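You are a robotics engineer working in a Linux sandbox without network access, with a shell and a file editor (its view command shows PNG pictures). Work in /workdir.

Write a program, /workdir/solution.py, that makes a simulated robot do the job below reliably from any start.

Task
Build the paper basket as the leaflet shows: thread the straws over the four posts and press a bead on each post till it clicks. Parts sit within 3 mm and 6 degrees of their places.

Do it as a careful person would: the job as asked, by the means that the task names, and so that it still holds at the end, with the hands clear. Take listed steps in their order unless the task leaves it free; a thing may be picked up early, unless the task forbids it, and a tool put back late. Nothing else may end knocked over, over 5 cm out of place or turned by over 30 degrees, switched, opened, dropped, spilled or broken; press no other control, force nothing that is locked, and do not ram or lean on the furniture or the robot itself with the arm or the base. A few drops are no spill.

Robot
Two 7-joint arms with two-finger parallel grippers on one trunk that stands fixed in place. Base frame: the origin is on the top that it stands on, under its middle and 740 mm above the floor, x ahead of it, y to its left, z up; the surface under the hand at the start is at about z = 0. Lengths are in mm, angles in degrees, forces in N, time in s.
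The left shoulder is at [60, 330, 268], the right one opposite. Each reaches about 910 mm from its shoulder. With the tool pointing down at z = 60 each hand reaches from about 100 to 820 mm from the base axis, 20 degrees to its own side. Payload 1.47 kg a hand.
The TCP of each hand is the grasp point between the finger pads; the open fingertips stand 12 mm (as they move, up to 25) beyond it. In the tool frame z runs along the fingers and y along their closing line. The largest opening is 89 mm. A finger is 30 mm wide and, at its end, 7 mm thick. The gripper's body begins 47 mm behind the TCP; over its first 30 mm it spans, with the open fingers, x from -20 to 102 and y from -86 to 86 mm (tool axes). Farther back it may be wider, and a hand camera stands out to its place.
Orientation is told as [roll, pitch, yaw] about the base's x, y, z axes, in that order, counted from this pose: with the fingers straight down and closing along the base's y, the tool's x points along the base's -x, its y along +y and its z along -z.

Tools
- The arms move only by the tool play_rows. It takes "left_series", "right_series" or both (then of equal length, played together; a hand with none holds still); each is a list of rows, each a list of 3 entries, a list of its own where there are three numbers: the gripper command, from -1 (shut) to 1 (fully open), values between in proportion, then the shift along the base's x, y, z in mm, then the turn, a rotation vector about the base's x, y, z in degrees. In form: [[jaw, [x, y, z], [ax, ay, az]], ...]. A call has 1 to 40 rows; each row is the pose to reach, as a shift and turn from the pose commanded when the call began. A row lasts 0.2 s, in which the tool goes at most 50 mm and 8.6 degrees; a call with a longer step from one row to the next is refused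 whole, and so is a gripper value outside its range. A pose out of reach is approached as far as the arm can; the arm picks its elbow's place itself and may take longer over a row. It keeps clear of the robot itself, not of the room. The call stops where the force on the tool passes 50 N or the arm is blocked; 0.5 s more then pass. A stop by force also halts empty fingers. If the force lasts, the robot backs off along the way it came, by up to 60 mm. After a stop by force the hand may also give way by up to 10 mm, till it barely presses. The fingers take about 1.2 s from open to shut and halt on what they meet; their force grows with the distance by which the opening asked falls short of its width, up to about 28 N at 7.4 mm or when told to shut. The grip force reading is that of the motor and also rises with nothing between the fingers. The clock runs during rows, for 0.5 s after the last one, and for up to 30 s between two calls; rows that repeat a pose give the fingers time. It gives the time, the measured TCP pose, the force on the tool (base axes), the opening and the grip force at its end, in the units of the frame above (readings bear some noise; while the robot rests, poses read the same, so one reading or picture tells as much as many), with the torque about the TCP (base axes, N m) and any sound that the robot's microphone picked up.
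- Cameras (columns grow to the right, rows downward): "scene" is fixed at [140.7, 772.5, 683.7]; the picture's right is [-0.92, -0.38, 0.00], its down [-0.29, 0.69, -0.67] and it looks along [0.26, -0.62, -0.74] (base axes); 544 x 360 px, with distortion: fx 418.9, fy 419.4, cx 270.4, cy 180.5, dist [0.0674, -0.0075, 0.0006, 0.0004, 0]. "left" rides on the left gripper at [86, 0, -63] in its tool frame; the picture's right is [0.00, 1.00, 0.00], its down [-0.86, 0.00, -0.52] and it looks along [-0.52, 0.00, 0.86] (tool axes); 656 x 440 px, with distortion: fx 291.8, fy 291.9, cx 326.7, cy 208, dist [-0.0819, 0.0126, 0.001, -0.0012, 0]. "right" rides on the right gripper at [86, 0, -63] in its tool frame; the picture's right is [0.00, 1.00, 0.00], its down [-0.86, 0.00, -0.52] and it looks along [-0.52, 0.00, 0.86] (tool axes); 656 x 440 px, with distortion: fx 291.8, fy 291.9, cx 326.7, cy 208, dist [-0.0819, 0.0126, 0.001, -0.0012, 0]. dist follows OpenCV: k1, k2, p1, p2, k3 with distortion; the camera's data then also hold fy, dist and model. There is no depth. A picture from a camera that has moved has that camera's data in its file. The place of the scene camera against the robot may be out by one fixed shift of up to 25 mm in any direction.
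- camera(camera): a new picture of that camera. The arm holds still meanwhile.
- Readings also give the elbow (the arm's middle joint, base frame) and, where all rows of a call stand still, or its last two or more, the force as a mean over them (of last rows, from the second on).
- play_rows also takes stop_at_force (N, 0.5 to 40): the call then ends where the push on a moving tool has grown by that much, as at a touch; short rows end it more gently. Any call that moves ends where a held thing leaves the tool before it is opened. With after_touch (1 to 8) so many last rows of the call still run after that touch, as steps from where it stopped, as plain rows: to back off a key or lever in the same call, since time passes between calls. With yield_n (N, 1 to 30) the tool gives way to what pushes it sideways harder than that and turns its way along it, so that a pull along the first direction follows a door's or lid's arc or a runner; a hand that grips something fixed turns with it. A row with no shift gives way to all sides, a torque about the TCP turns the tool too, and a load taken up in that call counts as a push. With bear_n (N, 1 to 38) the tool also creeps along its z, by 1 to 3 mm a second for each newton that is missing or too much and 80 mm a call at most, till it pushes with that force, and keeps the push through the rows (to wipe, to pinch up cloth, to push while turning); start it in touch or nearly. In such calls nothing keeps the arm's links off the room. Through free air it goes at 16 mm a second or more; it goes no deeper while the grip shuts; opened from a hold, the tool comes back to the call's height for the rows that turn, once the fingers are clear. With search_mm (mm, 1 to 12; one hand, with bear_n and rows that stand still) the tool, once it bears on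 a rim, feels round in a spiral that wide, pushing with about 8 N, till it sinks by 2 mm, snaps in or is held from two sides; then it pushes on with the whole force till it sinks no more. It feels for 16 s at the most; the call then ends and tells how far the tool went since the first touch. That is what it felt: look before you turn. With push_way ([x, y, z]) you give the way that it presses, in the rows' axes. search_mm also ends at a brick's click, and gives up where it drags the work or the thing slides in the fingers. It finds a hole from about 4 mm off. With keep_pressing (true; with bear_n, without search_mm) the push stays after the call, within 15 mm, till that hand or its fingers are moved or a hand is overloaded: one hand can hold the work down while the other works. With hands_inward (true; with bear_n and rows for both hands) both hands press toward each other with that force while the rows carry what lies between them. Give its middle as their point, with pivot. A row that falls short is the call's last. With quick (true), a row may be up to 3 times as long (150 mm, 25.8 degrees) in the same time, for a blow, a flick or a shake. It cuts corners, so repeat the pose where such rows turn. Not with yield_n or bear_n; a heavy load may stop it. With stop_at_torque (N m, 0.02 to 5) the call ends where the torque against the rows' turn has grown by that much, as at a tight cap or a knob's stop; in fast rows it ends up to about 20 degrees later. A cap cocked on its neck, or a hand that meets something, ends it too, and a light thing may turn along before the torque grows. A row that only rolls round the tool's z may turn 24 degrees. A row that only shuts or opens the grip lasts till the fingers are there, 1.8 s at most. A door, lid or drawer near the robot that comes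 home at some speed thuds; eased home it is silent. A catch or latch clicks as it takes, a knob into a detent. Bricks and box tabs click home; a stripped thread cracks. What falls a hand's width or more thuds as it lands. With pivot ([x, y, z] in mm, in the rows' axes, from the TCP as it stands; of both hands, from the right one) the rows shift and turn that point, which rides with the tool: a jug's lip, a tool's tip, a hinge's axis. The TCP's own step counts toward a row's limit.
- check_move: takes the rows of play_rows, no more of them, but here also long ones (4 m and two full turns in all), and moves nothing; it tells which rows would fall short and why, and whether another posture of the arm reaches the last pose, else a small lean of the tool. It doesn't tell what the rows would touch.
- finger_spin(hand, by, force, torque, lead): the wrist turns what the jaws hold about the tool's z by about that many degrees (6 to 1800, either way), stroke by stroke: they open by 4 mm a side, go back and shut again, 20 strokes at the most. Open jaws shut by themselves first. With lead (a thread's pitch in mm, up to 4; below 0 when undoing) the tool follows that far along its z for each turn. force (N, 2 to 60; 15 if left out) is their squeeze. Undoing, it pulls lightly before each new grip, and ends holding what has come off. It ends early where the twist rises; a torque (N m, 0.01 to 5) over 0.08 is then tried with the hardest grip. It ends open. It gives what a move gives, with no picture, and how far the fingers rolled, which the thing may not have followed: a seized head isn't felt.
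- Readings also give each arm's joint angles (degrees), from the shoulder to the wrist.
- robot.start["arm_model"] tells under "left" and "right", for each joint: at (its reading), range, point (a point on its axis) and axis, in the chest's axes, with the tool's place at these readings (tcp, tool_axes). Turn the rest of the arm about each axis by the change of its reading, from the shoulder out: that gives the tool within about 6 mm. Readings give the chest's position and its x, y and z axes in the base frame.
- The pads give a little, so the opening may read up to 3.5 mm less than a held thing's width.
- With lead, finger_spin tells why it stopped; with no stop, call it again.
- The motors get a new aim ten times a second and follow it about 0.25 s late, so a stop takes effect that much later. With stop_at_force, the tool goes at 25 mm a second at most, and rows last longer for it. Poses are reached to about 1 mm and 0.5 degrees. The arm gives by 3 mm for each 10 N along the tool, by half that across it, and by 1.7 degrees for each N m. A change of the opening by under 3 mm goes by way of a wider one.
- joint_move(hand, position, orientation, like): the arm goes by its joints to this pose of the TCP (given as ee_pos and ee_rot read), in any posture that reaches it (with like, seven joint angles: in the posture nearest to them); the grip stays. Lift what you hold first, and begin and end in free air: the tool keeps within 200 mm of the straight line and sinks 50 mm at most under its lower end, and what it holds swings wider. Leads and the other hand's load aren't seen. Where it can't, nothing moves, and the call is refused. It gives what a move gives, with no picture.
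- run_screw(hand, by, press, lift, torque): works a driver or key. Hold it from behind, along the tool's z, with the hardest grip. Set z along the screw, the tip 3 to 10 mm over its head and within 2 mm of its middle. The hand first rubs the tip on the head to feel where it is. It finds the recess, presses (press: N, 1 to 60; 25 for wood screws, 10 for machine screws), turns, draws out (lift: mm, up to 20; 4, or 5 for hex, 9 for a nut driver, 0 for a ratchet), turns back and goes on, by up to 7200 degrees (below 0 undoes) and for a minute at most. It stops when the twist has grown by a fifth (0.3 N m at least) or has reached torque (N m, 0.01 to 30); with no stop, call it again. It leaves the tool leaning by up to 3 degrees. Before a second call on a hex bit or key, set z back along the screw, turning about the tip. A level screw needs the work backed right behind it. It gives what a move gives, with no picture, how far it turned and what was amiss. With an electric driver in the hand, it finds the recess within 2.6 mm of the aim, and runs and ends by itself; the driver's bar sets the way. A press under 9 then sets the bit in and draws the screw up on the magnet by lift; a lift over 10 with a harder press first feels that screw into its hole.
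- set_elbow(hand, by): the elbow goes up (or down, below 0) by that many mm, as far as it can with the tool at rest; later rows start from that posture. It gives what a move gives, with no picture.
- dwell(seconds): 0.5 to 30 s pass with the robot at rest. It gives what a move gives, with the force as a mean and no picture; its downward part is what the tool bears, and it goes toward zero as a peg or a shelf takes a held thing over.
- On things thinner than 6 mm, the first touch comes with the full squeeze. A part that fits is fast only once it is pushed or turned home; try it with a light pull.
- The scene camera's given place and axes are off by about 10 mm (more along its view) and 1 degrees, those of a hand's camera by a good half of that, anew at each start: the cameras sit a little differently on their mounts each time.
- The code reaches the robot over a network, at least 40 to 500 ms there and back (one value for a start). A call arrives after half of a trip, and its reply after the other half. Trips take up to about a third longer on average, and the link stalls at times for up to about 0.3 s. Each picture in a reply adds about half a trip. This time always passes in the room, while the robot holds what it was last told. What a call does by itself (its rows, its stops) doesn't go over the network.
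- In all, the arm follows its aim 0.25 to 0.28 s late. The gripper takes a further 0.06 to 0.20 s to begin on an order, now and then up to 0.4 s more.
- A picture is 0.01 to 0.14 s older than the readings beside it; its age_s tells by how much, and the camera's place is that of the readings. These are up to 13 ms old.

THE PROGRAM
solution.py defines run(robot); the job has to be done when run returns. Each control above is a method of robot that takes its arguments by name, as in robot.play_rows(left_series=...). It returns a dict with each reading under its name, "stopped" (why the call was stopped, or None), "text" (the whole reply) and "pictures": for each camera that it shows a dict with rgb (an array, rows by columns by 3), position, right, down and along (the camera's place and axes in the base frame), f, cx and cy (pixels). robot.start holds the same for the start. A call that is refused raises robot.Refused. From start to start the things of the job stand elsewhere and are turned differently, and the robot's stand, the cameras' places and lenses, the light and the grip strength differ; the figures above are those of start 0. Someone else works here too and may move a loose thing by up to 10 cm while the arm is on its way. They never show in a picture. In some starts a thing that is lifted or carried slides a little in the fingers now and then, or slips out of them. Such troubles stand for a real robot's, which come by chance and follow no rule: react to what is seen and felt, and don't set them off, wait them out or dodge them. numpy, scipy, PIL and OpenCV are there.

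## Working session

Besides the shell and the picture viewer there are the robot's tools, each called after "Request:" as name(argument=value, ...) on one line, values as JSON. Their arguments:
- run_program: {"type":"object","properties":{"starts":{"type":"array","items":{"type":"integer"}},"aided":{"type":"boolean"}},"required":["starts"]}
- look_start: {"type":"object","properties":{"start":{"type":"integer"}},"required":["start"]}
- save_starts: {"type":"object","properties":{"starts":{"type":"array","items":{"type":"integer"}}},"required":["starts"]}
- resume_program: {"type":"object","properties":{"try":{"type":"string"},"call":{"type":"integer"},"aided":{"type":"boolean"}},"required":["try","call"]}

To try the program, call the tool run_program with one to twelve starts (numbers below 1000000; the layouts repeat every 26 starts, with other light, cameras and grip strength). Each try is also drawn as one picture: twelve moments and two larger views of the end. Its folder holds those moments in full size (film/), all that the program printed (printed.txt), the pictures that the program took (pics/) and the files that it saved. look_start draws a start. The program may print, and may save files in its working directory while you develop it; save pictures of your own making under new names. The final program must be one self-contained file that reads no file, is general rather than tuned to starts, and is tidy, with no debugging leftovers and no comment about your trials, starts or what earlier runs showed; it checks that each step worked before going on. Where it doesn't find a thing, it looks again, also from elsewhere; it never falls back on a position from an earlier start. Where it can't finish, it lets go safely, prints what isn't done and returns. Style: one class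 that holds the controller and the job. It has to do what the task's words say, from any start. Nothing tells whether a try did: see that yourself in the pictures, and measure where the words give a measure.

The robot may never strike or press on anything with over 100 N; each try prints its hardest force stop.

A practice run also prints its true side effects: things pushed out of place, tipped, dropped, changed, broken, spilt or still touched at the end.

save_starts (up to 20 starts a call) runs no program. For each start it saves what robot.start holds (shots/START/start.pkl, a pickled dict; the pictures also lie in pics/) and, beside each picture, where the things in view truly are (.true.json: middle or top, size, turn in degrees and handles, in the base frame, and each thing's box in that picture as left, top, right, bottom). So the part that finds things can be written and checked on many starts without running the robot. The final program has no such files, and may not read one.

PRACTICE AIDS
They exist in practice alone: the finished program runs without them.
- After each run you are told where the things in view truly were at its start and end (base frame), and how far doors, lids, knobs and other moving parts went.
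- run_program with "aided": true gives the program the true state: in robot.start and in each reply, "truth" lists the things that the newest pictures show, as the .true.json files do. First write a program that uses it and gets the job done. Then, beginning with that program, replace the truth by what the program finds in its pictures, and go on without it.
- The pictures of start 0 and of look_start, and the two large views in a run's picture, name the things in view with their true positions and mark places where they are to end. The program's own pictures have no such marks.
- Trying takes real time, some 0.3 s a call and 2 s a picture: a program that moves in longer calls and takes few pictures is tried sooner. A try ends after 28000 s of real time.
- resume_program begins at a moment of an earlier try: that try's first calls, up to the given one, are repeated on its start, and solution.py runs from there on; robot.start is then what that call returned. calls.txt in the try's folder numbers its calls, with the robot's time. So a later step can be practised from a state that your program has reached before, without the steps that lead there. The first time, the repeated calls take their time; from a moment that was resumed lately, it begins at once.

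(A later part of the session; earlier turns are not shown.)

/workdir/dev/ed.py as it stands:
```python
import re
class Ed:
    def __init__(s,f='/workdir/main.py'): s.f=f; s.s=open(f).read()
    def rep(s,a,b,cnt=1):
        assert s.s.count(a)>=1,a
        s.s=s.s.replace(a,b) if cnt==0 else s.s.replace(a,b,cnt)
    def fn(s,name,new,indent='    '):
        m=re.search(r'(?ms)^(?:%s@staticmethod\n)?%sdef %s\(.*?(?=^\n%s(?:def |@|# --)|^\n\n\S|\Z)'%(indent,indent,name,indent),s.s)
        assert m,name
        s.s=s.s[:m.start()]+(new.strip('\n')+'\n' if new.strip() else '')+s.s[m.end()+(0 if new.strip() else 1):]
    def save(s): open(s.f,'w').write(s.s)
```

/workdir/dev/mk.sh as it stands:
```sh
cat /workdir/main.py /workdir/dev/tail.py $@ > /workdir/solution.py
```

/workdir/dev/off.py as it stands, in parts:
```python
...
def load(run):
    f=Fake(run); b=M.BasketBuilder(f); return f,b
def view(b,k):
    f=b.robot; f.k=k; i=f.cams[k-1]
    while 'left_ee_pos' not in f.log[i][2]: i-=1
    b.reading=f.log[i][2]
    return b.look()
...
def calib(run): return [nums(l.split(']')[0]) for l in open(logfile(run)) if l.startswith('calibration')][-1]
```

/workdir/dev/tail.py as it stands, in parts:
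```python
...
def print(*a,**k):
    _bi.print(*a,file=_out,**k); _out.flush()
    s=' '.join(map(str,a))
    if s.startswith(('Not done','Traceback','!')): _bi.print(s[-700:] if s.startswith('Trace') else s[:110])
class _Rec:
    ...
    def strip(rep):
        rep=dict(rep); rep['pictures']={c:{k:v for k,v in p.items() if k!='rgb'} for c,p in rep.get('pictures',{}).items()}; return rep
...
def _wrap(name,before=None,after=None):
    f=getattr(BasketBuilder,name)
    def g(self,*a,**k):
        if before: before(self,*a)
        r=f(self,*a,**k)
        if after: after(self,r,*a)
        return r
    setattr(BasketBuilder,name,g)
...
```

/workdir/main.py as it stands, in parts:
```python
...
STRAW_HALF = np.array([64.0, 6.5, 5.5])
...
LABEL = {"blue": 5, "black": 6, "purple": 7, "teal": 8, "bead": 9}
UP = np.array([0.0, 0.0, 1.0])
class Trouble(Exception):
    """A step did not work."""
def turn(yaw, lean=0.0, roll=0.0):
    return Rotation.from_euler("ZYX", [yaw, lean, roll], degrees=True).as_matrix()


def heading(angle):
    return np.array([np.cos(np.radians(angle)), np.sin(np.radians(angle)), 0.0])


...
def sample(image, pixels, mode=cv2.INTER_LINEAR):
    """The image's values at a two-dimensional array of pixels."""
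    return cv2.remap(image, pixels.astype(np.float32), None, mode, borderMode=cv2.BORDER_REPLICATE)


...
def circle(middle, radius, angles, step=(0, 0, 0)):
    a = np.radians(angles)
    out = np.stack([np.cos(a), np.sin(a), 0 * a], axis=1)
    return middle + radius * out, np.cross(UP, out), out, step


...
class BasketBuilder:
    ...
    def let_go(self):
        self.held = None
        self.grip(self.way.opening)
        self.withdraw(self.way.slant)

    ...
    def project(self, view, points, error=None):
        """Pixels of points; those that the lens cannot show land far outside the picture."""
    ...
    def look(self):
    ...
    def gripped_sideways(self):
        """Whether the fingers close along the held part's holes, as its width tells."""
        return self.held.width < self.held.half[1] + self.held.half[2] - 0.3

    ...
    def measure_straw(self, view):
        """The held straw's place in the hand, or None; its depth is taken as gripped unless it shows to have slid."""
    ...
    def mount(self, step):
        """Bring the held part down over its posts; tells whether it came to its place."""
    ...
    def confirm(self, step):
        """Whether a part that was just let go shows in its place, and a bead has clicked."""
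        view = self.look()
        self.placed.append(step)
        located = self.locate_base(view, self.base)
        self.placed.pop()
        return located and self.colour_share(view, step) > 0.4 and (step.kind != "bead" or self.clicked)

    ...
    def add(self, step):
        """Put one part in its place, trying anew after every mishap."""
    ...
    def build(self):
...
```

View /workdir/dev/t.png

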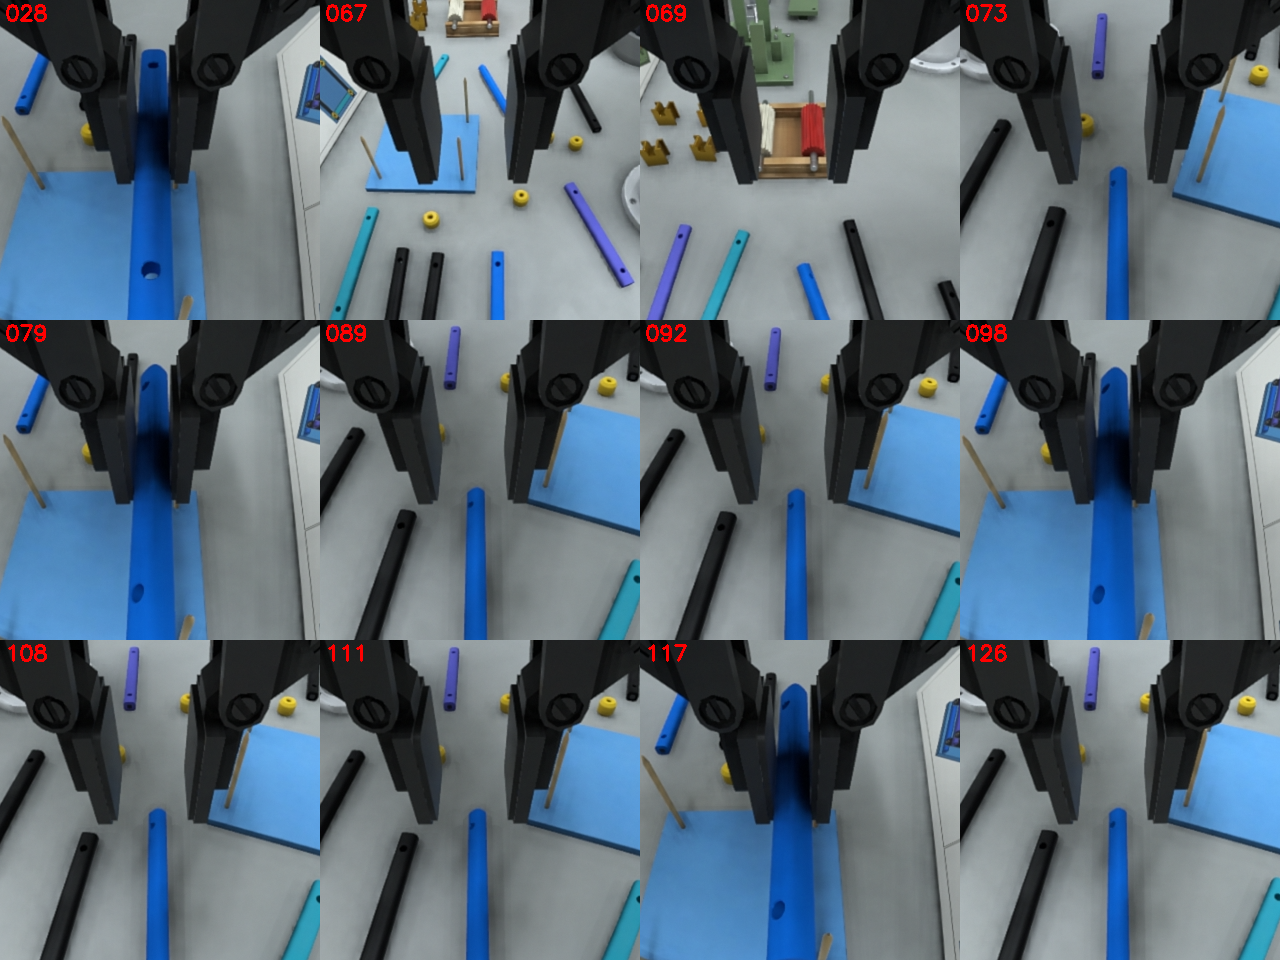

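```bash
cd /workdir/dev; cp ../main.py main_v7.py; python3 - <<'EOF'
from ed import Ed
e=Ed()
e.fn('spot_holes','''
    def spot_holes(self, view, roll=0.0):
        """Pixels of the darkest round spots along the far and the near half of the held straw's top, and their score."""
        along = np.arange(-105.0, 85.0, 0.5)
        line = along[:, None] * heading(0) - UP * STRAW_HALF[2]
        spots = np.concatenate([circle(0, radius, np.arange(0, 360, 30))[0] for radius in (1.5, 3.9)])
        points = UP * self.held.place[2] + (line[:, None] + spots) @ turn(0, 0, roll).T
        pixels = self.project(view, view.pose[:3] + points @ view.axes.T)
        shade = sample(view.image.sum(axis=2), pixels) + 0.03
        score = np.log(np.percentile(shade[:, 12:], 15, axis=1) / np.percentile(shade[:, :12], 70, axis=1))
        score *= (sample(view.labels, pixels[:, 12:], cv2.INTER_NEAREST) == LABEL[self.held.kind]).mean(axis=1)
        score = np.convolve(score, np.ones(3) / 3, "same")
        best = [np.where(side, score, -9).argmax() for side in (along < -18, along > 18)]
        return pixels[best].mean(axis=1), score[best].sum()
''')
e.rep('spotted = self.spot_holes(view)\n','spotted = self.spot_holes(view)[0]\n')
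e.save()
EOF
cat > t_roll.py <<'EOF'
from off import *
import json
f,b=load('/workdir/runs/031_start71'); cal=calib('/workdir/runs/031_start71'); b.mount_error=cal[3:]; b.base=cal[:3]
v0=view(b,8)
class R:
    def camera(s,camera): return {'pictures':{'left':s.p}}
b.robot=R()
for n in ('028','079','098','117','135','153','171'):
    j=json.load(open('/workdir/runs/030_start71/pics/%s_left.json'%n)); j['rgb']=cv2.imread('/workdir/runs/030_start71/pics/%s_left.png'%n)[...,::-1].copy()
    b.robot.p=j
    b.held=SimpleNamespace(kind='blue',place=np.array([0,0,21.,0,0]),half=M.STRAW_HALF,width=13,felt=False)
    v=b.look()
    print(n,[(r,round(float(b.spot_holes(v,r)[1]),2)) for r in range(-75,76,15)],b.measure_straw(v))
EOF
python3 t_roll.py
```

```text
028 [(-75, 0.0), (-60, 0.0), (-45, 0.0), (-30, 0.0), (-15, 0.48), (0, 1.5), (15, 0.04), (30, 0.0), (45, 0.0), (60, 0.0), (75, 0.0)] [ 1.37 -0.12 21.    0.19 -0.12]
079 [(-75, 0.0), (-60, 0.0), (-45, 0.0), (-30, 0.0), (-15, 0.01), (0, 0.0), (15, 0.0), (30, 0.27), (45, 0.75), (60, 0.11), (75, 0.03)] None
098 [(-75, 0.0), (-60, 0.0), (-45, 0.0), (-30, 0.0), (-15, 0.01), (0, 0.0), (15, 0.0), (30, 0.55), (45, 0.74), (60, 0.12), (75, 0.05)] None
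117 [(-75, 0.0), (-60, 0.0), (-45, 0.0), (-30, 0.0), (-15, 0.0), (0, 0.0), (15, 0.0), (30, 0.54), (45, 0.7), (60, 0.04), (75, 0.0)] None
135 [(-75, 0.0), (-60, 0.0), (-45, 0.0), (-30, 0.0), (-15, 0.01), (0, 0.01), (15, 0.0), (30, 0.35), (45, 0.77), (60, 0.15), (75, 0.0)] None
153 [(-75, 0.0), (-60, 0.0), (-45, 0.0), (-30, 0.0), (-15, 0.01), (0, 0.0), (15, 0.0), (30, 0.18), (45, 0.75), (60, 0.16), (75, 0.08)] None
171 [(-75, 0.0), (-60, 0.0), (-45, 0.0), (-30, 0.0), (-15, 0.01), (0, 0.0), (15, 0.0), (30, 0.24), (45, 0.78), (60, 0.15), (75, 0.09)] None
```

```bash
cd /workdir/dev; python3 - <<'EOF'
from ed import Ed
e=Ed()
e.rep('''            if numbers is None:
                self.held.unsure = True
                break
''','''            if numbers is None:
                self.held.unsure = True
                self.held.roll = 0 if step.kind == "bead" else self.straw_roll(view)
                break
''')
e.rep('''    def measure_straw(self, view):''','''    def straw_roll(self, view):
        """How far the held straw's holes are rolled away from the top."""
        return max(range(-60, 61, 15), key=lambda roll: self.spot_holes(view, roll)[1] - abs(roll) / 1500)

    def measure_straw(self, view):''')
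e.rep('''        self.held = SimpleNamespace(kind=kind, place=place, half=half, width=width, felt=False, unsure=False)''',
'''        self.held = SimpleNamespace(kind=kind, place=place, half=half, width=width, roll=0, felt=False, unsure=False)''')
e.rep('''        rolls = (40, -40) if not bead and self.gripped_sideways() and abs(self.held.place[3]) < 20 else (0,)
''','''        on_side = not bead and self.gripped_sideways() and abs(self.held.place[3]) < 20
        rolls = (MOST_ROLL, -MOST_ROLL) if on_side else (np.clip(self.held.roll, -MOST_ROLL, MOST_ROLL),)
''')
e.rep('''UPRIGHT_RADIUS = 205.0
''','''UPRIGHT_RADIUS = 205.0
MOST_ROLL = 40.0
''')
e.rep('''                if self.mount(step):
                    self.let_go()
                    if self.confirm(step):
                        return
                    raise Trouble(f"a {step.kind} part does not show in its place")
            except (Trouble, self.robot.Refused) as trouble:
                print(f"Part {len(self.placed) + 1}, {step.kind}: {trouble}.")
''','''                if not self.mount(step):
                    print(f"Part {len(self.placed) + 1}: the {step.kind} part has to be gripped anew.")
                    continue
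                self.let_go()
                if self.confirm(step):
                    return
                raise Trouble(f"a {step.kind} part does not show in its place")
            except (Trouble, self.robot.Refused) as trouble:
                print(f"Part {len(self.placed) + 1}: {trouble}.")
''')
e.save()
EOF
cat > x8.py <<'EOF'
import random as _rd
_m8=BasketBuilder.mount; _did=set()
def _mount8(b,step):
    n=len(b.placed)
    if step.kind!='bead' and n not in _did:
        _did.add(n); b.held.roll=_rd.Random(n+int(b.base[0])).choice([40,-40]); print('  INJECT roll',b.held.roll); return False
    print('  width',b.held.width)
    return _m8(b,step)
BasketBuilder.mount=_mount8
_wrap('straw_roll',None,lambda b,r,v: print('  ROLL',r,b.held.kind,[round(float(b.spot_holes(v,x)[1]),2) for x in range(-60,61,15)]))
EOF
cd ..; sh dev/mk.sh dev/x8.py; awk 'length>120' main.py
```

```text
        """Pixels of the darkest round spots along the far and the near half of the held straw's top, and their score."""
```

Request:
run_program(starts=[71,2,9,20], aided=true)

```text
start 71: the program ran to its end; ended at 816 s after 434 calls; force stops 0; side effects: none; picture: runs/032_start71/film.png
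truly, at the start (base frame, mm): basket base middle [358.0, 243.0, 38.0], turned -92.0 degrees; blue straw middle [316.0, 82.0, 6.0], turned -89.0 degrees; blue straw middle [273.0, 453.0, 6.0], turned -92.0 degrees; black straw middle [371.0, 449.0, 6.0], turned -91.0 degrees; black straw middle [138.0, 146.0, 6.0], turned -82.0 degrees; purple straw middle [164.0, 364.0, 6.0], turned -72.0 degrees; purple straw middle [421.0, 82.0, 6.0], turned -96.0 degrees; black straw middle [225.0, 77.0, 6.0], turned -81.0 degrees; black straw middle [337.0, 454.0, 6.0], turned -94.0 degrees; teal straw middle [417.0, 399.0, 6.0], turned -96.0 degrees; teal straw middle [365.0, 87.0, 6.0], turned -105.0 degrees; wooden bead middle [342.0, 351.0, 8.0], turned 27.0 degrees; wooden bead middle [242.0, 323.0, 8.0], turned -17.0 degrees; wooden bead middle [200.0, 226.0, 8.0], turned -6.0 degrees; wooden bead middle [164.0, 237.0, 8.0], turned 10.0 degrees; bearing block middle [408.0, -90.0, 14.0], turned -96.0 degrees
truly, at the end (base frame, mm): basket base middle [361.0, 244.0, 38.0], turned -92.0 degrees; blue straw middle [411.0, 242.0, 14.0], turned -92.0 degrees; blue straw middle [311.0, 245.0, 14.0], turned -92.0 degrees; black straw middle [363.0, 294.0, 25.0], turned -2.0 degrees; black straw middle [363.0, 294.0, 47.0], turned -2.0 degrees; purple straw middle [411.0, 242.0, 36.0], turned -92.0 degrees; purple straw middle [311.0, 246.0, 36.0], turned -92.0 degrees; black straw middle [360.0, 194.0, 25.0], turned -1.0 degrees; black straw middle [360.0, 194.0, 47.0], turned 178.0 degrees; teal straw middle [310.0, 245.0, 58.0], turned -91.0 degrees; teal straw middle [410.0, 242.0, 58.0], turned -92.0 degrees; wooden bead middle [409.0, 192.0, 71.0], turned 27.0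 degrees; wooden bead middle [412.0, 292.0, 71.0], turned -2.0 degrees; wooden bead middle [312.0, 295.0, 71.0], turned 44.0 degrees; wooden bead middle [309.0, 195.0, 71.0], turned -109.0 degrees; leaflet middle [589.0, 248.0, 133.0], turned -101.0 degrees

start 2: the program ran to its end; ended at 818 s after 391 calls; force stops 0; side effects: none; picture: runs/032_start2/film.png
truly, at the start (base frame, mm): basket base middle [327.0, 247.0, 38.0], turned -92.0 degrees; blue straw middle [316.0, 31.0, 6.0], turned -78.0 degrees; blue straw middle [259.0, 420.0, 6.0], turned -87.0 degrees; black straw middle [365.0, 427.0, 6.0], turned -90.0 degrees; black straw middle [177.0, 50.0, 6.0], turned -84.0 degrees; purple straw middle [195.0, 398.0, 6.0], turned -122.0 degrees; purple straw middle [435.0, 41.0, 6.0], turned -82.0 degrees; black straw middle [237.0, 49.0, 6.0], turned -96.0 degrees; black straw middle [310.0, 448.0, 6.0], turned -72.0 degrees; teal straw middle [428.0, 453.0, 6.0], turned -101.0 degrees; teal straw middle [391.0, 80.0, 6.0], turned -88.0 degrees; wooden bead middle [232.0, 309.0, 8.0], turned 22.0 degrees; wooden bead middle [319.0, 153.0, 8.0], turned -8.0 degrees; wooden bead middle [185.0, 240.0, 8.0], turned -19.0 degrees; wooden bead middle [215.0, 200.0, 8.0], turned 19.0 degrees; bearing block middle [473.0, -85.0, 14.0], turned -83.0 degrees
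truly, at the end (base frame, mm): basket base middle [329.0, 248.0, 38.0], turned -92.0 degrees; blue straw middle [378.0, 246.0, 14.0], turned -92.0 degrees; blue straw middle [279.0, 250.0, 14.0], turned 88.0 degrees; black straw middle [331.0, 298.0, 25.0], turned 178.0 degrees; black straw middle [327.0, 198.0, 47.0], turned -2.0 degrees; purple straw middle [279.0, 249.0, 36.0], turned -92.0 degrees; purple straw middle [379.0, 246.0, 36.0], turned -92.0 degrees; black straw middle [327.0, 199.0, 25.0], turned -2.0 degrees; black straw middle [330.0, 298.0, 47.0], turned 178.0 degrees; teal straw middle [278.0, 250.0, 58.0], turned -92.0 degrees; teal straw middle [379.0, 246.0, 58.0], turned -92.0 degrees; wooden bead middle [281.0, 300.0, 71.0], turned 22.0 degrees; wooden bead middle [377.0, 196.0, 71.0], turned 179.0 degrees; wooden bead middle [277.0, 200.0, 71.0], turned -3.0 degrees; wooden bead middle [380.0, 296.0, 71.0], turned -46.0 degrees; leaflet middle [593.0, 224.0, 133.0], turned -89.0 degrees

start 9: the program ran to its end; ended at 733 s after 386 calls; force stops 0; side effects: none; picture: runs/032_start9/film.png
truly, at the start (base frame, mm): basket base middle [345.0, 242.0, 38.0], turned -100.0 degrees; blue straw middle [319.0, 68.0, 6.0], turned -98.0 degrees; blue straw middle [166.0, 337.0, 6.0], turned -112.0 degrees; black straw middle [362.0, 423.0, 6.0], turned -78.0 degrees; black straw middle [206.0, 34.0, 6.0], turned -77.0 degrees; purple straw middle [269.0, 463.0, 6.0], turned -104.0 degrees; purple straw middle [427.0, 27.0, 6.0], turned -87.0 degrees; black straw middle [269.0, 40.0, 6.0], turned -92.0 degrees; black straw middle [317.0, 411.0, 6.0], turned -89.0 degrees; teal straw middle [411.0, 455.0,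 6.0], turned -96.0 degrees; teal straw middle [362.0, 73.0, 6.0], turned -88.0 degrees; wooden bead middle [280.0, 357.0, 8.0], turned -15.0 degrees; wooden bead middle [225.0, 252.0, 8.0], turned -13.0 degrees; wooden bead middle [181.0, 184.0, 8.0], turned 6.0 degrees; wooden bead middle [221.0, 145.0, 8.0], turned 0.0 degrees; leaflet middle [583.0, 175.0, 133.0], turned -81.0 degrees
truly, at the end (base frame, mm): basket base middle [346.0, 244.0, 38.0], turned -99.0 degrees; blue straw middle [297.0, 252.0, 14.0], turned -99.0 degrees; blue straw middle [395.0, 236.0, 14.0], turned -99.0 degrees; black straw middle [354.0, 293.0, 47.0], turned 171.0 degrees; black straw middle [338.0, 194.0, 47.0], turned -9.0 degrees; purple straw middle [296.0, 251.0, 36.0], turned -99.0 degrees; purple straw middle [395.0, 236.0, 36.0], turned -99.0 degrees; black straw middle [337.0, 194.0, 25.0], turned -9.0 degrees; black straw middle [354.0, 293.0, 25.0], turned -9.0 degrees; teal straw middle [296.0, 252.0, 58.0], turned -99.0 degrees; teal straw middle [395.0, 235.0, 58.0], turned -99.0 degrees; wooden bead middle [403.0, 285.0, 71.0], turned 169.0 degrees; wooden bead middle [305.0, 301.0, 71.0], turned 171.0 degrees; wooden bead middle [289.0, 202.0, 71.0], turned -98.0 degrees; wooden bead middle [387.0, 186.0, 71.0], turned 170.0 degrees; leaflet middle [583.0, 175.0, 133.0], turned -81.0 degrees

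start 20: the program ran to its end; ended at 797 s after 423 calls; force stops 0; side effects: none; picture: runs/032_start20/film.png
truly, at the start (base frame, mm): basket base middle [339.0, 229.0, 38.0], turned -79.0 degrees; blue straw middle [311.0, 72.0, 6.0], turned -86.0 degrees; blue straw middle [178.0, 292.0, 6.0], turned -80.0 degrees; black straw middle [364.0, 422.0, 6.0], turned -87.0 degrees; black straw middle [178.0, 36.0, 6.0], turned -69.0 degrees; purple straw middle [258.0, 394.0, 6.0], turned -89.0 degrees; purple straw middle [402.0, 46.0, 6.0], turned -95.0 degrees; black straw middle [251.0, 65.0, 6.0], turned -100.0 degrees; black straw middle [295.0, 424.0, 6.0], turned -83.0 degrees; teal straw middle [405.0, 411.0, 6.0], turned -88.0 degrees; teal straw middle [354.0, 69.0, 6.0], turned -83.0 degrees; wooden bead middle [224.0, 340.0, 8.0], turned 13.0 degrees; wooden bead middle [229.0, 267.0, 8.0], turned -6.0 degrees; wooden bead middle [232.0, 205.0, 8.0], turned 1.0 degrees; wooden bead middle [206.0, 153.0, 8.0], turned 2.0 degrees; leaflet middle [560.0, 194.0, 133.0], turned -93.0 degrees
truly, at the end (base frame, mm): basket base middle [340.0, 228.0, 38.0], turned -79.0 degrees; blue straw middle [389.0, 237.0, 14.0], turned -79.0 degrees; blue straw middle [291.0, 219.0, 14.0], turned -79.0 degrees; black straw middle [331.0, 277.0, 25.0], turned 11.0 degrees; black straw middle [351.0, 179.0, 47.0], turned 11.0 degrees; purple straw middle [292.0, 218.0, 36.0], turned -79.0 degrees; purple straw middle [390.0, 237.0, 36.0], turned 102.0 degrees; black straw middle [351.0, 179.0, 25.0], turned 11.0 degrees; black straw middle [331.0, 277.0, 47.0], turned 12.0 degrees; teal straw middle [291.0, 218.0, 58.0], turned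 102.0 degrees; teal straw middle [390.0, 238.0, 58.0], turned -78.0 degrees; wooden bead middle [301.0, 169.0, 71.0], turned -123.0 degrees; wooden bead middle [281.0, 267.0, 71.0], turned -158.0 degrees; wooden bead middle [379.0, 287.0, 71.0], turned -80.0 degrees; wooden bead middle [399.0, 189.0, 71.0], turned -168.0 degrees; leaflet middle [560.0, 194.0, 133.0], turned -93.0 degrees
! part 7: a part slipped out of the fingers
```

```bash
cd /workdir; grep -h "INJECT\|ROLL\|width\|^part\|HELD" runs/032_start71/log.txt | cut -c1-110| head -24; grep -c ROLL runs/032_*/log.txt; grep -h "  width" runs/032_*/log.txt | awk '{print int($2*2)/2}' | sort -n | uniq -c | tr '\n' ';'
```

```text
part 0
  INJECT roll 40
  width 12.8
      .34 pic 10 ['HELD [ 2.4 -0.1 21.2] tilt 0']
part 1
  INJECT roll 40
  width 13.0
      .61 pic 15 ['HELD [ 1.8 -0.5 21.2] tilt 0']
part 2
  INJECT roll 40
  width 12.8
      .88 pic 20 ['HELD [ 1.9 -0.3 21.1] tilt 0']
part 3
  INJECT roll 40
  width 12.7
      .115 pic 25 ['HELD [ 2.1  0.4 21.6] tilt 0']
part 4
  INJECT roll -40
  width 13.1
      .155 pic 32 ['HELD [ 1.5 -0.1 21.2] tilt 1']
part 5
  INJECT roll 40
  width 13.1
      .186 pic 39 ['HELD [ 2.6 -0.3 21. ] tilt 0']
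runs/032_start2/log.txt:0
runs/032_start20/log.txt:0
runs/032_start71/log.txt:0
runs/032_start9/log.txt:0
      1 12;     23 12.5;     17 13;     11 16.5;      2 17;      1 17.5;      2 18;
```

```bash
cd /workdir/dev; cat > x8.py <<'EOF'
import random as _rd
_m8=BasketBuilder.mount; _did=set()
def _mount8(b,step):
    global MOST_ROLL
    n=len(b.placed); MOST_ROLL=40.0
    if step.kind!='bead' and n not in _did:
        r=_rd.Random(n+100*int(b.base[0])); MOST_ROLL=70
        _did.add(n); b.held.roll=r.choice([1,-1])*r.choice([44,47,50,53,56]); print('  INJECT roll',b.held.roll); return False
    print('  width',b.held.width)
    return _m8(b,step)
BasketBuilder.mount=_mount8
_wrap('straw_roll',None,lambda b,r,v: print('  ROLL',r,b.held.kind,[round(float(b.spot_holes(v,x)[1]),2) for x in range(-60,61,15)]))
_st8=leaflet_steps
def leaflet_steps(): return _st8()[:10]
EOF
python3 - <<'EOF'
from ed import Ed
e=Ed()
e.rep('''"""Pixels of the darkest round spots along the far and the near half of the held straw's top, and their score."""''','''"""Pixels of the held straw's far and near hole, the darkest round spots along its top, and their score."""''')
e.save()
EOF
cd ..; sh dev/mk.sh dev/x8.py
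```

```text
(no output)
```

Request:
run_program(starts=[71,2,9], aided=true)

```text
start 71: the program ran to its end; ended at 606 s after 323 calls; force stops 0; side effects: none; picture: runs/033_start71/film.png
truly, at the start (base frame, mm): basket base middle [358.0, 243.0, 38.0], turned -92.0 degrees; blue straw middle [316.0, 82.0, 6.0], turned -89.0 degrees; blue straw middle [273.0, 453.0, 6.0], turned -92.0 degrees; black straw middle [371.0, 449.0, 6.0], turned -91.0 degrees; black straw middle [138.0, 146.0, 6.0], turned -82.0 degrees; purple straw middle [164.0, 364.0, 6.0], turned -72.0 degrees; purple straw middle [421.0, 82.0, 6.0], turned -96.0 degrees; black straw middle [225.0, 77.0, 6.0], turned -81.0 degrees; black straw middle [337.0, 454.0, 6.0], turned -94.0 degrees; teal straw middle [417.0, 399.0, 6.0], turned -96.0 degrees; teal straw middle [365.0, 87.0, 6.0], turned -105.0 degrees; wooden bead middle [342.0, 351.0, 8.0], turned 27.0 degrees; wooden bead middle [242.0, 323.0, 8.0], turned -17.0 degrees; wooden bead middle [200.0, 226.0, 8.0], turned -6.0 degrees; wooden bead middle [164.0, 237.0, 8.0], turned 10.0 degrees; bearing block middle [408.0, -90.0, 14.0], turned -96.0 degrees
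truly, at the end (base frame, mm): basket base middle [359.0, 243.0, 38.0], turned -92.0 degrees; blue straw middle [410.0, 242.0, 14.0], turned -92.0 degrees; blue straw middle [309.0, 246.0, 14.0], turned -92.0 degrees; black straw middle [362.0, 293.0, 25.0], turned 178.0 degrees; black straw middle [358.0, 193.0, 47.0], turned -2.0 degrees; purple straw middle [310.0, 245.0, 36.0], turned -92.0 degrees; purple straw middle [410.0, 242.0, 36.0], turned -92.0 degrees; black straw middle [358.0, 194.0, 25.0], turned -2.0 degrees; black straw middle [361.0, 293.0, 47.0], turned -2.0 degrees; teal straw middle [309.0, 245.0, 58.0], turned -92.0 degrees; teal straw middle [410.0, 242.0, 58.0], turned 88.0 degrees; wooden bead middle [342.0, 351.0, 8.0], turned 27.0 degrees; wooden bead middle [242.0, 323.0, 8.0], turned -17.0 degrees; wooden bead middle [200.0, 226.0, 8.0], turned -6.0 degrees; wooden bead middle [164.0, 237.0, 8.0], turned 10.0 degrees; leaflet middle [589.0, 248.0, 133.0], turned -101.0 degrees

start 2: the program ran to its end; ended at 660 s after 326 calls; force stops 0; side effects: none; picture: runs/033_start2/film.png
truly, at the start (base frame, mm): basket base middle [327.0, 247.0, 38.0], turned -92.0 degrees; blue straw middle [316.0, 31.0, 6.0], turned -78.0 degrees; blue straw middle [259.0, 420.0, 6.0], turned -87.0 degrees; black straw middle [365.0, 427.0, 6.0], turned -90.0 degrees; black straw middle [177.0, 50.0, 6.0], turned -84.0 degrees; purple straw middle [195.0, 398.0, 6.0], turned -122.0 degrees; purple straw middle [435.0, 41.0, 6.0], turned -82.0 degrees; black straw middle [237.0, 49.0, 6.0], turned -96.0 degrees; black straw middle [310.0, 448.0, 6.0], turned -72.0 degrees; teal straw middle [428.0, 453.0, 6.0], turned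 -101.0 degrees; teal straw middle [391.0, 80.0, 6.0], turned -88.0 degrees; wooden bead middle [232.0, 309.0, 8.0], turned 22.0 degrees; wooden bead middle [319.0, 153.0, 8.0], turned -8.0 degrees; wooden bead middle [185.0, 240.0, 8.0], turned -19.0 degrees; wooden bead middle [215.0, 200.0, 8.0], turned 19.0 degrees; bearing block middle [473.0, -85.0, 14.0], turned -83.0 degrees
truly, at the end (base frame, mm): basket base middle [407.0, 246.0, 38.0], turned -89.0 degrees; blue straw middle [457.0, 248.0, 14.0], turned -89.0 degrees; blue straw middle [358.0, 246.0, 14.0], turned -89.0 degrees; black straw middle [406.0, 296.0, 25.0], turned 1.0 degrees; black straw middle [409.0, 196.0, 47.0], turned 0.0 degrees; purple straw middle [357.0, 246.0, 36.0], turned -89.0 degrees; purple straw middle [458.0, 247.0, 36.0], turned -89.0 degrees; black straw middle [408.0, 196.0, 25.0], turned 1.0 degrees; black straw middle [407.0, 296.0, 47.0], turned 1.0 degrees; teal straw middle [358.0, 246.0, 58.0], turned -89.0 degrees; teal straw middle [458.0, 247.0, 58.0], turned -89.0 degrees; wooden bead middle [232.0, 309.0, 8.0], turned 22.0 degrees; wooden bead middle [319.0, 153.0, 8.0], turned -8.0 degrees; wooden bead middle [185.0, 240.0, 8.0], turned -19.0 degrees; wooden bead middle [215.0, 200.0, 8.0], turned 19.0 degrees; leaflet middle [593.0, 224.0, 133.0], turned -89.0 degrees

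start 9: the program ran to its end; ended at 585 s after 324 calls; force stops 0; side effects: none; picture: runs/033_start9/film.png
truly, at the start (base frame, mm): basket base middle [345.0, 242.0, 38.0], turned -100.0 degrees; blue straw middle [319.0, 68.0, 6.0], turned -98.0 degrees; blue straw middle [166.0, 337.0, 6.0], turned -112.0 degrees; black straw middle [362.0, 423.0, 6.0], turned -78.0 degrees; black straw middle [206.0, 34.0, 6.0], turned -77.0 degrees; purple straw middle [269.0, 463.0, 6.0], turned -104.0 degrees; purple straw middle [427.0, 27.0, 6.0], turned -87.0 degrees; black straw middle [269.0, 40.0, 6.0], turned -92.0 degrees; black straw middle [317.0, 411.0, 6.0], turned -89.0 degrees; teal straw middle [411.0, 455.0, 6.0], turned -96.0 degrees; teal straw middle [362.0, 73.0, 6.0], turned -88.0 degrees; wooden bead middle [280.0, 357.0, 8.0], turned -15.0 degrees; wooden bead middle [225.0, 252.0, 8.0], turned -13.0 degrees; wooden bead middle [181.0, 184.0, 8.0], turned 6.0 degrees; wooden bead middle [221.0, 145.0, 8.0], turned 0.0 degrees; leaflet middle [583.0, 175.0, 133.0], turned -81.0 degrees
truly, at the end (base frame, mm): basket base middle [348.0, 238.0, 38.0], turned -100.0 degrees; blue straw middle [398.0, 229.0, 14.0], turned -100.0 degrees; blue straw middle [300.0, 247.0, 14.0], turned 80.0 degrees; black straw middle [357.0, 287.0, 47.0], turned 170.0 degrees; black straw middle [340.0, 189.0, 47.0], turned -11.0 degrees; purple straw middle [300.0, 246.0, 36.0], turned -100.0 degrees; purple straw middle [398.0, 229.0, 36.0], turned -100.0 degrees; black straw middle [340.0, 189.0, 25.0], turned -10.0 degrees; black straw middle [357.0, 287.0, 25.0], turned -10.0 degrees; teal straw middle [300.0, 247.0, 58.0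], turned -100.0 degrees; teal straw middle [397.0, 229.0, 58.0], turned -100.0 degrees; wooden bead middle [280.0, 357.0, 8.0], turned -15.0 degrees; wooden bead middle [225.0, 252.0, 8.0], turned -13.0 degrees; wooden bead middle [181.0, 184.0, 8.0], turned 6.0 degrees; wooden bead middle [221.0, 145.0, 8.0], turned 0.0 degrees; leaflet middle [583.0, 175.0, 133.0], turned -81.0 degrees
```

```bash
cd /workdir; for d in runs/033_*; do echo $d; grep -h "INJECT\|ROLL\|  width\|^part\|^!" $d/log.txt | tr -d '\n' | sed 's/part \([0-9]\)/\n\1/g; s/INJECT roll//g; s/  */ /g'; echo; done
```

```text
runs/033_start2

0 -44 width 13.0
1 -50 width 13.2
2 -53 width 12.8
3 53 width 13.0
4 47 width 12.8
5 47 width 13.4
6 53 width 12.8
7 -50 width 13.1
8 50 width 13.1
9 47 width 13.0
runs/033_start71

0 56 width 13.0
1 -47 width 12.5
2 53 width 13.3
3 47 width 12.9
4 -47 width 12.9
5 -53 width 12.6
6 56 width 13.3
7 -47 width 12.8
8 44 width 12.8
9 44 width 12.9
runs/033_start9

0 -53 width 12.8
1 -56 width 13.0
2 53 width 13.0
3 -50 width 13.4
4 -44 width 13.0
5 -56 width 13.0
6 50 width 13.1
7 -53 width 13.2
8 -44 width 12.7
9 44 width 13.0
```

```bash
cd /workdir; grep -n "basket base\|base False" runs/033_start2/log.txt | cut -c1-160 | head -5; n=$(grep -n "basket base" runs/033_start2/log.txt | head -1 | cut -d: -f1); sed -n "$((n-7)),$((n))p" runs/033_start2/log.txt | cut -c1-150; for f in runs/0{19,2?,3?}_*/log.txt; do awk -v f=$f '/^part [0-9]+$/{p=$2} /in hand/&&/None/&&p<10{print f,p,$0}' $f; done | cut -c1-150 | head -30
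```

```text
4:      .5 pic 2 ['basket base [403. 246.  38.] y-89.0 t0']
184:      .142 pic 32 ['basket base [406. 246.  38.] y-89.0 t0', 'black straw [405. 196.  25.] y1.0 t0']
runs/019_start28/log.txt 2   in hand [ 0.3  0.  20.9  0.   0. ] None 20/63@-8 20/63@-7
runs/020_start40/log.txt 3   in hand [-0.7  0.  20.9  0.   0. ] None 18/63@-23 18/63@-23
runs/020_start40/log.txt 3   in hand [-1.   0.  20.7  0.   0. ] None 19/63@-23 19/63@-23
runs/020_start40/log.txt 3   in hand [ 1.   0.  23.2  0.   0. ] None 17/63@-24 18/63@-24
runs/020_start40/log.txt 3   in hand [-0.3  0.  21.1  0.   0. ] None 19/63@-24 20/63@-23
runs/020_start40/log.txt 3   in hand [ 0.9  0.  21.6  0.   0. ] None 20/63@-24 19/63@-24
runs/020_start40/log.txt 3   in hand [-0.2  0.  21.5  0.   0. ] None 18/63@-24 20/63@-23
runs/020_start40/log.txt 3   in hand [-0.1  0.  21.3  0.   0. ] None 20/63@-23 20/63@-22
runs/020_start40/log.txt 3   in hand [-0.2  0.  22.2  0.   0. ] None 17/63@-25 20/63@-23
runs/020_start42/log.txt 9   in hand [-0.2  0.  22.1  0.   0. ] None 23/63@-45 22/63@-44
runs/020_start42/log.txt 9   in hand [ 0.1  0.  22.2  0.   0. ] None 23/63@-41 23/63@-40
runs/020_start42/log.txt 9   in hand [-0.1  0.  21.   0.   0. ] None 21/63@-41 24/63@-25
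runs/020_start42/log.txt 9   in hand [-0.1  0.  21.5  0.   0. ] None 21/63@-29 22/63@-27sed: invalid option -- '3'
Usage: sed [OPTION]... {script-only-if-no-other-script} [input-file]...

  -n, --quiet, --silent
                 suppress automatic printing of pattern space
      --debug
                 annotate program execution
  -e script, --expression=script
                 add the script to the commands to be executed
  -f script-file, --file=script-file
                 add the contents of script-file to the commands to be executed
  --follow-symlinks
                 follow symlinks when processing in place
  -i[SUFFIX], --in-place[=SUFFIX]
                 edit files in place (makes backup if SUFFIX supplied)
  -l N, --line-length=N
                 specify the desired line-wrap length for the 'l' command
  --posix
                 disable all GNU extensions.
  -E, -r, --regexp-extended
                 use extended regular expressions in the script
                 (for portability use POSIX -E).
  -s, --separate
                 consider files as separate rather than as a single,
                 continuous long stream.
      --sandbox
                 operate in sandbox mode (disable e/r/w commands).
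  -u, --unbuffered
                 load minimal amounts of data from the input files and flush
                 the output buffers more often
  -z, --null-data
                 separate lines by NUL characters
      --help     display this help and exit
      --version  output version information and exit

If no -e, --expression, -f, or --file option is given, then the first
non-option argument is taken as the sed script to interpret.  All
remaining arguments are names of input files; if no input files are
specified, then the standard input is read.

GNU sed home page: <https://www.gnu.org/software/sed/>.
General help using GNU software: <https://www.gnu.org/gethelp/>.
```

```bash
cd /workdir/dev; cp ../main.py main_v8_roll.py; cp main_v7.py ../main.py; python3 - <<'EOF'
from ed import Ed
e=Ed()
e.rep('''        rolls = (40, -40) if not bead and self.gripped_sideways() and abs(self.held.place[3]) < 20 else (0,)
''','''        tipped = not bead and (self.gripped_sideways() or self.held.unsure) and abs(self.held.place[3]) < 20
        rolls = (40, -40) if tipped else (0,)
''')
e.rep('''        """Ways to lay the held part down so that it can be gripped upright, the nearest first."""''',
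'''        """Ways to lay the held part down so that it can be gripped upright, the nearest first.

        A straw whose holes are not on top is set down on an edge, from which it rolls over.
        """''')
e.rep('''                if self.mount(step):
                    self.let_go()
                    if self.confirm(step):
                        return
                    raise Trouble(f"a {step.kind} part does not show in its place")
            except (Trouble, self.robot.Refused) as trouble:
                print(f"Part {len(self.placed) + 1}, {step.kind}: {trouble}.")
''','''                if not self.mount(step):
                    print(f"Part {len(self.placed) + 1}: the {step.kind} part has to be gripped anew.")
                    continue
                self.let_go()
                if self.confirm(step):
                    return
                raise Trouble(f"a {step.kind} part does not show in its place")
            except (Trouble, self.robot.Refused) as trouble:
                print(f"Part {len(self.placed) + 1}: {trouble}.")
''')
e.save()
EOF
diff main_v7.py ../main.py | head -50; cat x4.py
```

```text
870c870,873
<         """Ways to lay the held part down so that it can be gripped upright, the nearest first."""
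---
>         """Ways to lay the held part down so that it can be gripped upright, the nearest first.
> 
>         A straw whose holes are not on top is set down on an edge, from which it rolls over.
>         """
875c878,879
<         rolls = (40, -40) if not bead and self.gripped_sideways() and abs(self.held.place[3]) < 20 else (0,)
---
>         tipped = not bead and (self.gripped_sideways() or self.held.unsure) and abs(self.held.place[3]) < 20
>         rolls = (40, -40) if tipped else (0,)
1247,1251c1251,1257
<                 if self.mount(step):
<                     self.let_go()
<                     if self.confirm(step):
<                         return
<                     raise Trouble(f"a {step.kind} part does not show in its place")
---
>                 if not self.mount(step):
>                     print(f"Part {len(self.placed) + 1}: the {step.kind} part has to be gripped anew.")
>                     continue
>                 self.let_go()
>                 if self.confirm(step):
>                     return
>                 raise Trouble(f"a {step.kind} part does not show in its place")
1253c1259
<                 print(f"Part {len(self.placed) + 1}, {step.kind}: {trouble}.")
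---
>                 print(f"Part {len(self.placed) + 1}: {trouble}.")
# drop parts on purpose at random poses over the basket or the table
P_DROP={'bead':0.45,'straw':0.3}; MAXD=6; OVER=0.75
def _main(rec):
    b=BasketBuilder(rec); rng=np.random.default_rng(int(abs(rec.start['left_ee_pos'][0]*1000+rec.start['left_ee_pos'][1]*10))+SEED)
    st=SimpleNamespace(n=0,last=-1)
    mount=b.mount
    def m(step):
        bead=step.kind=='bead'
        if st.n<MAXD and st.last!=len(b.placed) and rng.random()<P_DROP['bead' if bead else 'straw']:
            st.n+=1; st.last=len(b.placed)
            p=b.base[:2]+rng.uniform(-1,1,2)*(42 if bead else 65) if rng.random()<OVER else np.array([rng.uniform(270,420),rng.choice([70,420])+rng.uniform(-40,40)])
            if polar(p)[0]<215: p=COLUMN+215*heading(polar(p)[1])[:2]
            b.travel(hand_pose((*p,SAFE_Z),polar(p)[1]-180+rng.uniform(-120,120)))
            z=[0,0,0]; rec.r.play_rows(left_series=[[-0.3,z,z]]*2); rec.r.dwell(seconds=1)
            print('! part %d: DROP'%len(b.placed)); b.grip(0.0)
        return mount(step)
    b.mount=m
    b.build()
SEED=0
SHOW_SLIP=False
```

```bash
cd /workdir; sed -n 44,54p runs/030_start71/calls.txt | tr '\n' ';'; cat > dev/x9.py <<'EOF'
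def _main(rec):
    r=rec.r
    st=dict(r.dwell(seconds=0.5)); st['pictures']=r.camera(camera='left')['pictures']
    rec.start=st; rec.log=[('start',{},rec.strip(st))]
    BasketBuilder(rec).build()
_st9=leaflet_steps
def leaflet_steps(): return _st9()[:2]
EOF
sh dev/mk.sh dev/x9.py
```

```text
44 85.2 s check_move;45 86.8 s play_rows;46 90.9 s play_rows;47 92.8 s play_rows;48 94.2 s play_rows;49 95.7 s play_rows;50 95.8 s camera;51 101.3 s play_rows;52 101.4 s camera;53 104.8 s play_rows;54 104.9 s camera;
```

Request:
resume_program(try="030_start71", call=69, aided=true)

```text
start 71: the program ran to its end; ended at 340 s after 101 calls; force stops 0; side effects: none; picture: runs/034_start71/film.png
truly, at the start (base frame, mm): basket base middle [358.0, 243.0, 38.0], turned -92.0 degrees; blue straw middle [316.0, 82.0, 6.0], turned -89.0 degrees; blue straw middle [273.0, 453.0, 6.0], turned -92.0 degrees; black straw middle [371.0, 449.0, 6.0], turned -91.0 degrees; black straw middle [138.0, 146.0, 6.0], turned -82.0 degrees; purple straw middle [164.0, 364.0, 6.0], turned -72.0 degrees; purple straw middle [421.0, 82.0, 6.0], turned -96.0 degrees; black straw middle [225.0, 77.0, 6.0], turned -81.0 degrees; black straw middle [337.0, 454.0, 6.0], turned -94.0 degrees; teal straw middle [417.0, 399.0, 6.0], turned -96.0 degrees; teal straw middle [365.0, 87.0, 6.0], turned -105.0 degrees; wooden bead middle [342.0, 351.0, 8.0], turned 27.0 degrees; wooden bead middle [242.0, 323.0, 8.0], turned -17.0 degrees; wooden bead middle [200.0, 226.0, 8.0], turned -6.0 degrees; wooden bead middle [164.0, 237.0, 8.0], turned 10.0 degrees; bearing block middle [408.0, -90.0, 14.0], turned -96.0 degrees
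truly, at the end (base frame, mm): basket base middle [357.0, 243.0, 38.0], turned -92.0 degrees; blue straw middle [307.0, 245.0, 14.0], turned -92.0 degrees; blue straw middle [408.0, 241.0, 14.0], turned -92.0 degrees; black straw middle [371.0, 449.0, 6.0], turned -91.0 degrees; black straw middle [138.0, 146.0, 6.0], turned -82.0 degrees; purple straw middle [164.0, 364.0, 6.0], turned -72.0 degrees; purple straw middle [421.0, 82.0, 6.0], turned -96.0 degrees; black straw middle [225.0, 77.0, 6.0], turned -81.0 degrees; black straw middle [337.0, 454.0, 6.0], turned -94.0 degrees; teal straw middle [417.0, 399.0, 6.0], turned -96.0 degrees; teal straw middle [365.0, 87.0, 6.0], turned -105.0 degrees; wooden bead middle [342.0, 351.0, 8.0], turned 27.0 degrees; wooden bead middle [242.0, 323.0, 8.0], turned -17.0 degrees; wooden bead middle [200.0, 226.0, 8.0], turned -6.0 degrees; wooden bead middle [164.0, 237.0, 8.0], turned 10.0 degrees; leaflet middle [589.0, 248.0, 133.0], turned -101.0 degrees
! part 1: no blue part is to be seen
! part 1: a part slipped out of the fingers
```

```bash
cd /workdir; cut -c1-190 runs/034_start71/log.txt | grep -v "^      \.[0-9]* t" | head -80
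```

```text
      .3 pic 1 
      .5 pic 2 
      .7 pic 3 
      .9 pic 4 
      .11 pic 5 
      .13 pic 6 
calibration [357.76 243.46 -92.09  -5.2   -2.94  -0.42  -0.45   0.52   0.59] True
part 0
      .16 pic 7 
  base True [357.5 243.3 -92.1] 84/96
  take blue [272.7 451.6   5.5] 88.2 grip [272.7 451.6  27.  -91.8   0.    0. ] shift 0 op 26.0 slant 0 cost 0.0
      .21 pic 8 ['HELD [ 2.2  0.  21.7] tilt 0']
  base True [358.  243.6 -92.2] 252/254
  in hand [ 0.1  0.  22.1  0.   0. ] [ 2.  -0.  22.1  0.1  0.1] 63/63@0
  pressed True -0.1
      .27 pic 9 ['blue straw [408. 241.  14.] y-92.0 t0']
  base True [357.2 242.9 -92.1] 360/368
  share 0.83
part 1
      .29 pic 10 
      .31 pic 11 
      .33 pic 12 
      .35 pic 13 
      .37 pic 14 
      .39 pic 15 
! part 1: no blue part is to be seen
Part 2: no blue part is to be seen.
      .42 pic 16 
  base True [357.7 242.9 -92.2] 259/261
      .44 pic 17 
      .46 pic 18 
      .48 pic 19 
      .50 pic 20 
      .52 pic 21 
  stray (array([372.2, 242.9,  13.5]), np.float64(-91.2), np.float64(0.1))
  take blue [372.2 242.9  13.5] -91.2 grip [ 372.2  242.9   35.  -271.2    0.     0. ] shift 0 op 26.0 slant 0 cost 6.1
  LAY DOWN [-0.4  0.  21.2  0.1  0. ] 13.4
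      .64 pic 22 ['blue straw [266. 125.   6.] y-72.0 t0']
      .66 pic 23 
      .68 pic 24 
      .71 pic 25 
  base True [357.5 242.4 -92.1] 212/212
  take blue [265.3 126.1   5.5] 108.4 grip [ 265.3  126.1   27.  -251.6    0.     0. ] shift 0 op 26.0 slant 0 cost 1.8
      .76 pic 26 ['HELD [ 1.  -0.1 21.9] tilt 0']
  base True [357.1 242.8 -92.1] 226/228
  in hand [-0.1  0.  22.4  0.   0. ] [ 1.3  0.  22.4  0.2 -0. ] 58/63@0
! part 1: a part slipped out of the fingers
Part 2: a part slipped out of the fingers.
      .84 pic 27 ['blue straw [307. 245.  14.] y-92.0 t0']
  base True [357.3 242.8 -92.1] 246/252
      .86 pic 28 
      .88 pic 29 
      .90 pic 30 
      .92 pic 31 
      .94 pic 32 
  stray (array([307.5, 245.7,  13.5]), np.float64(-91.9), np.float64(-0.2))
  pressed True -0.7
```

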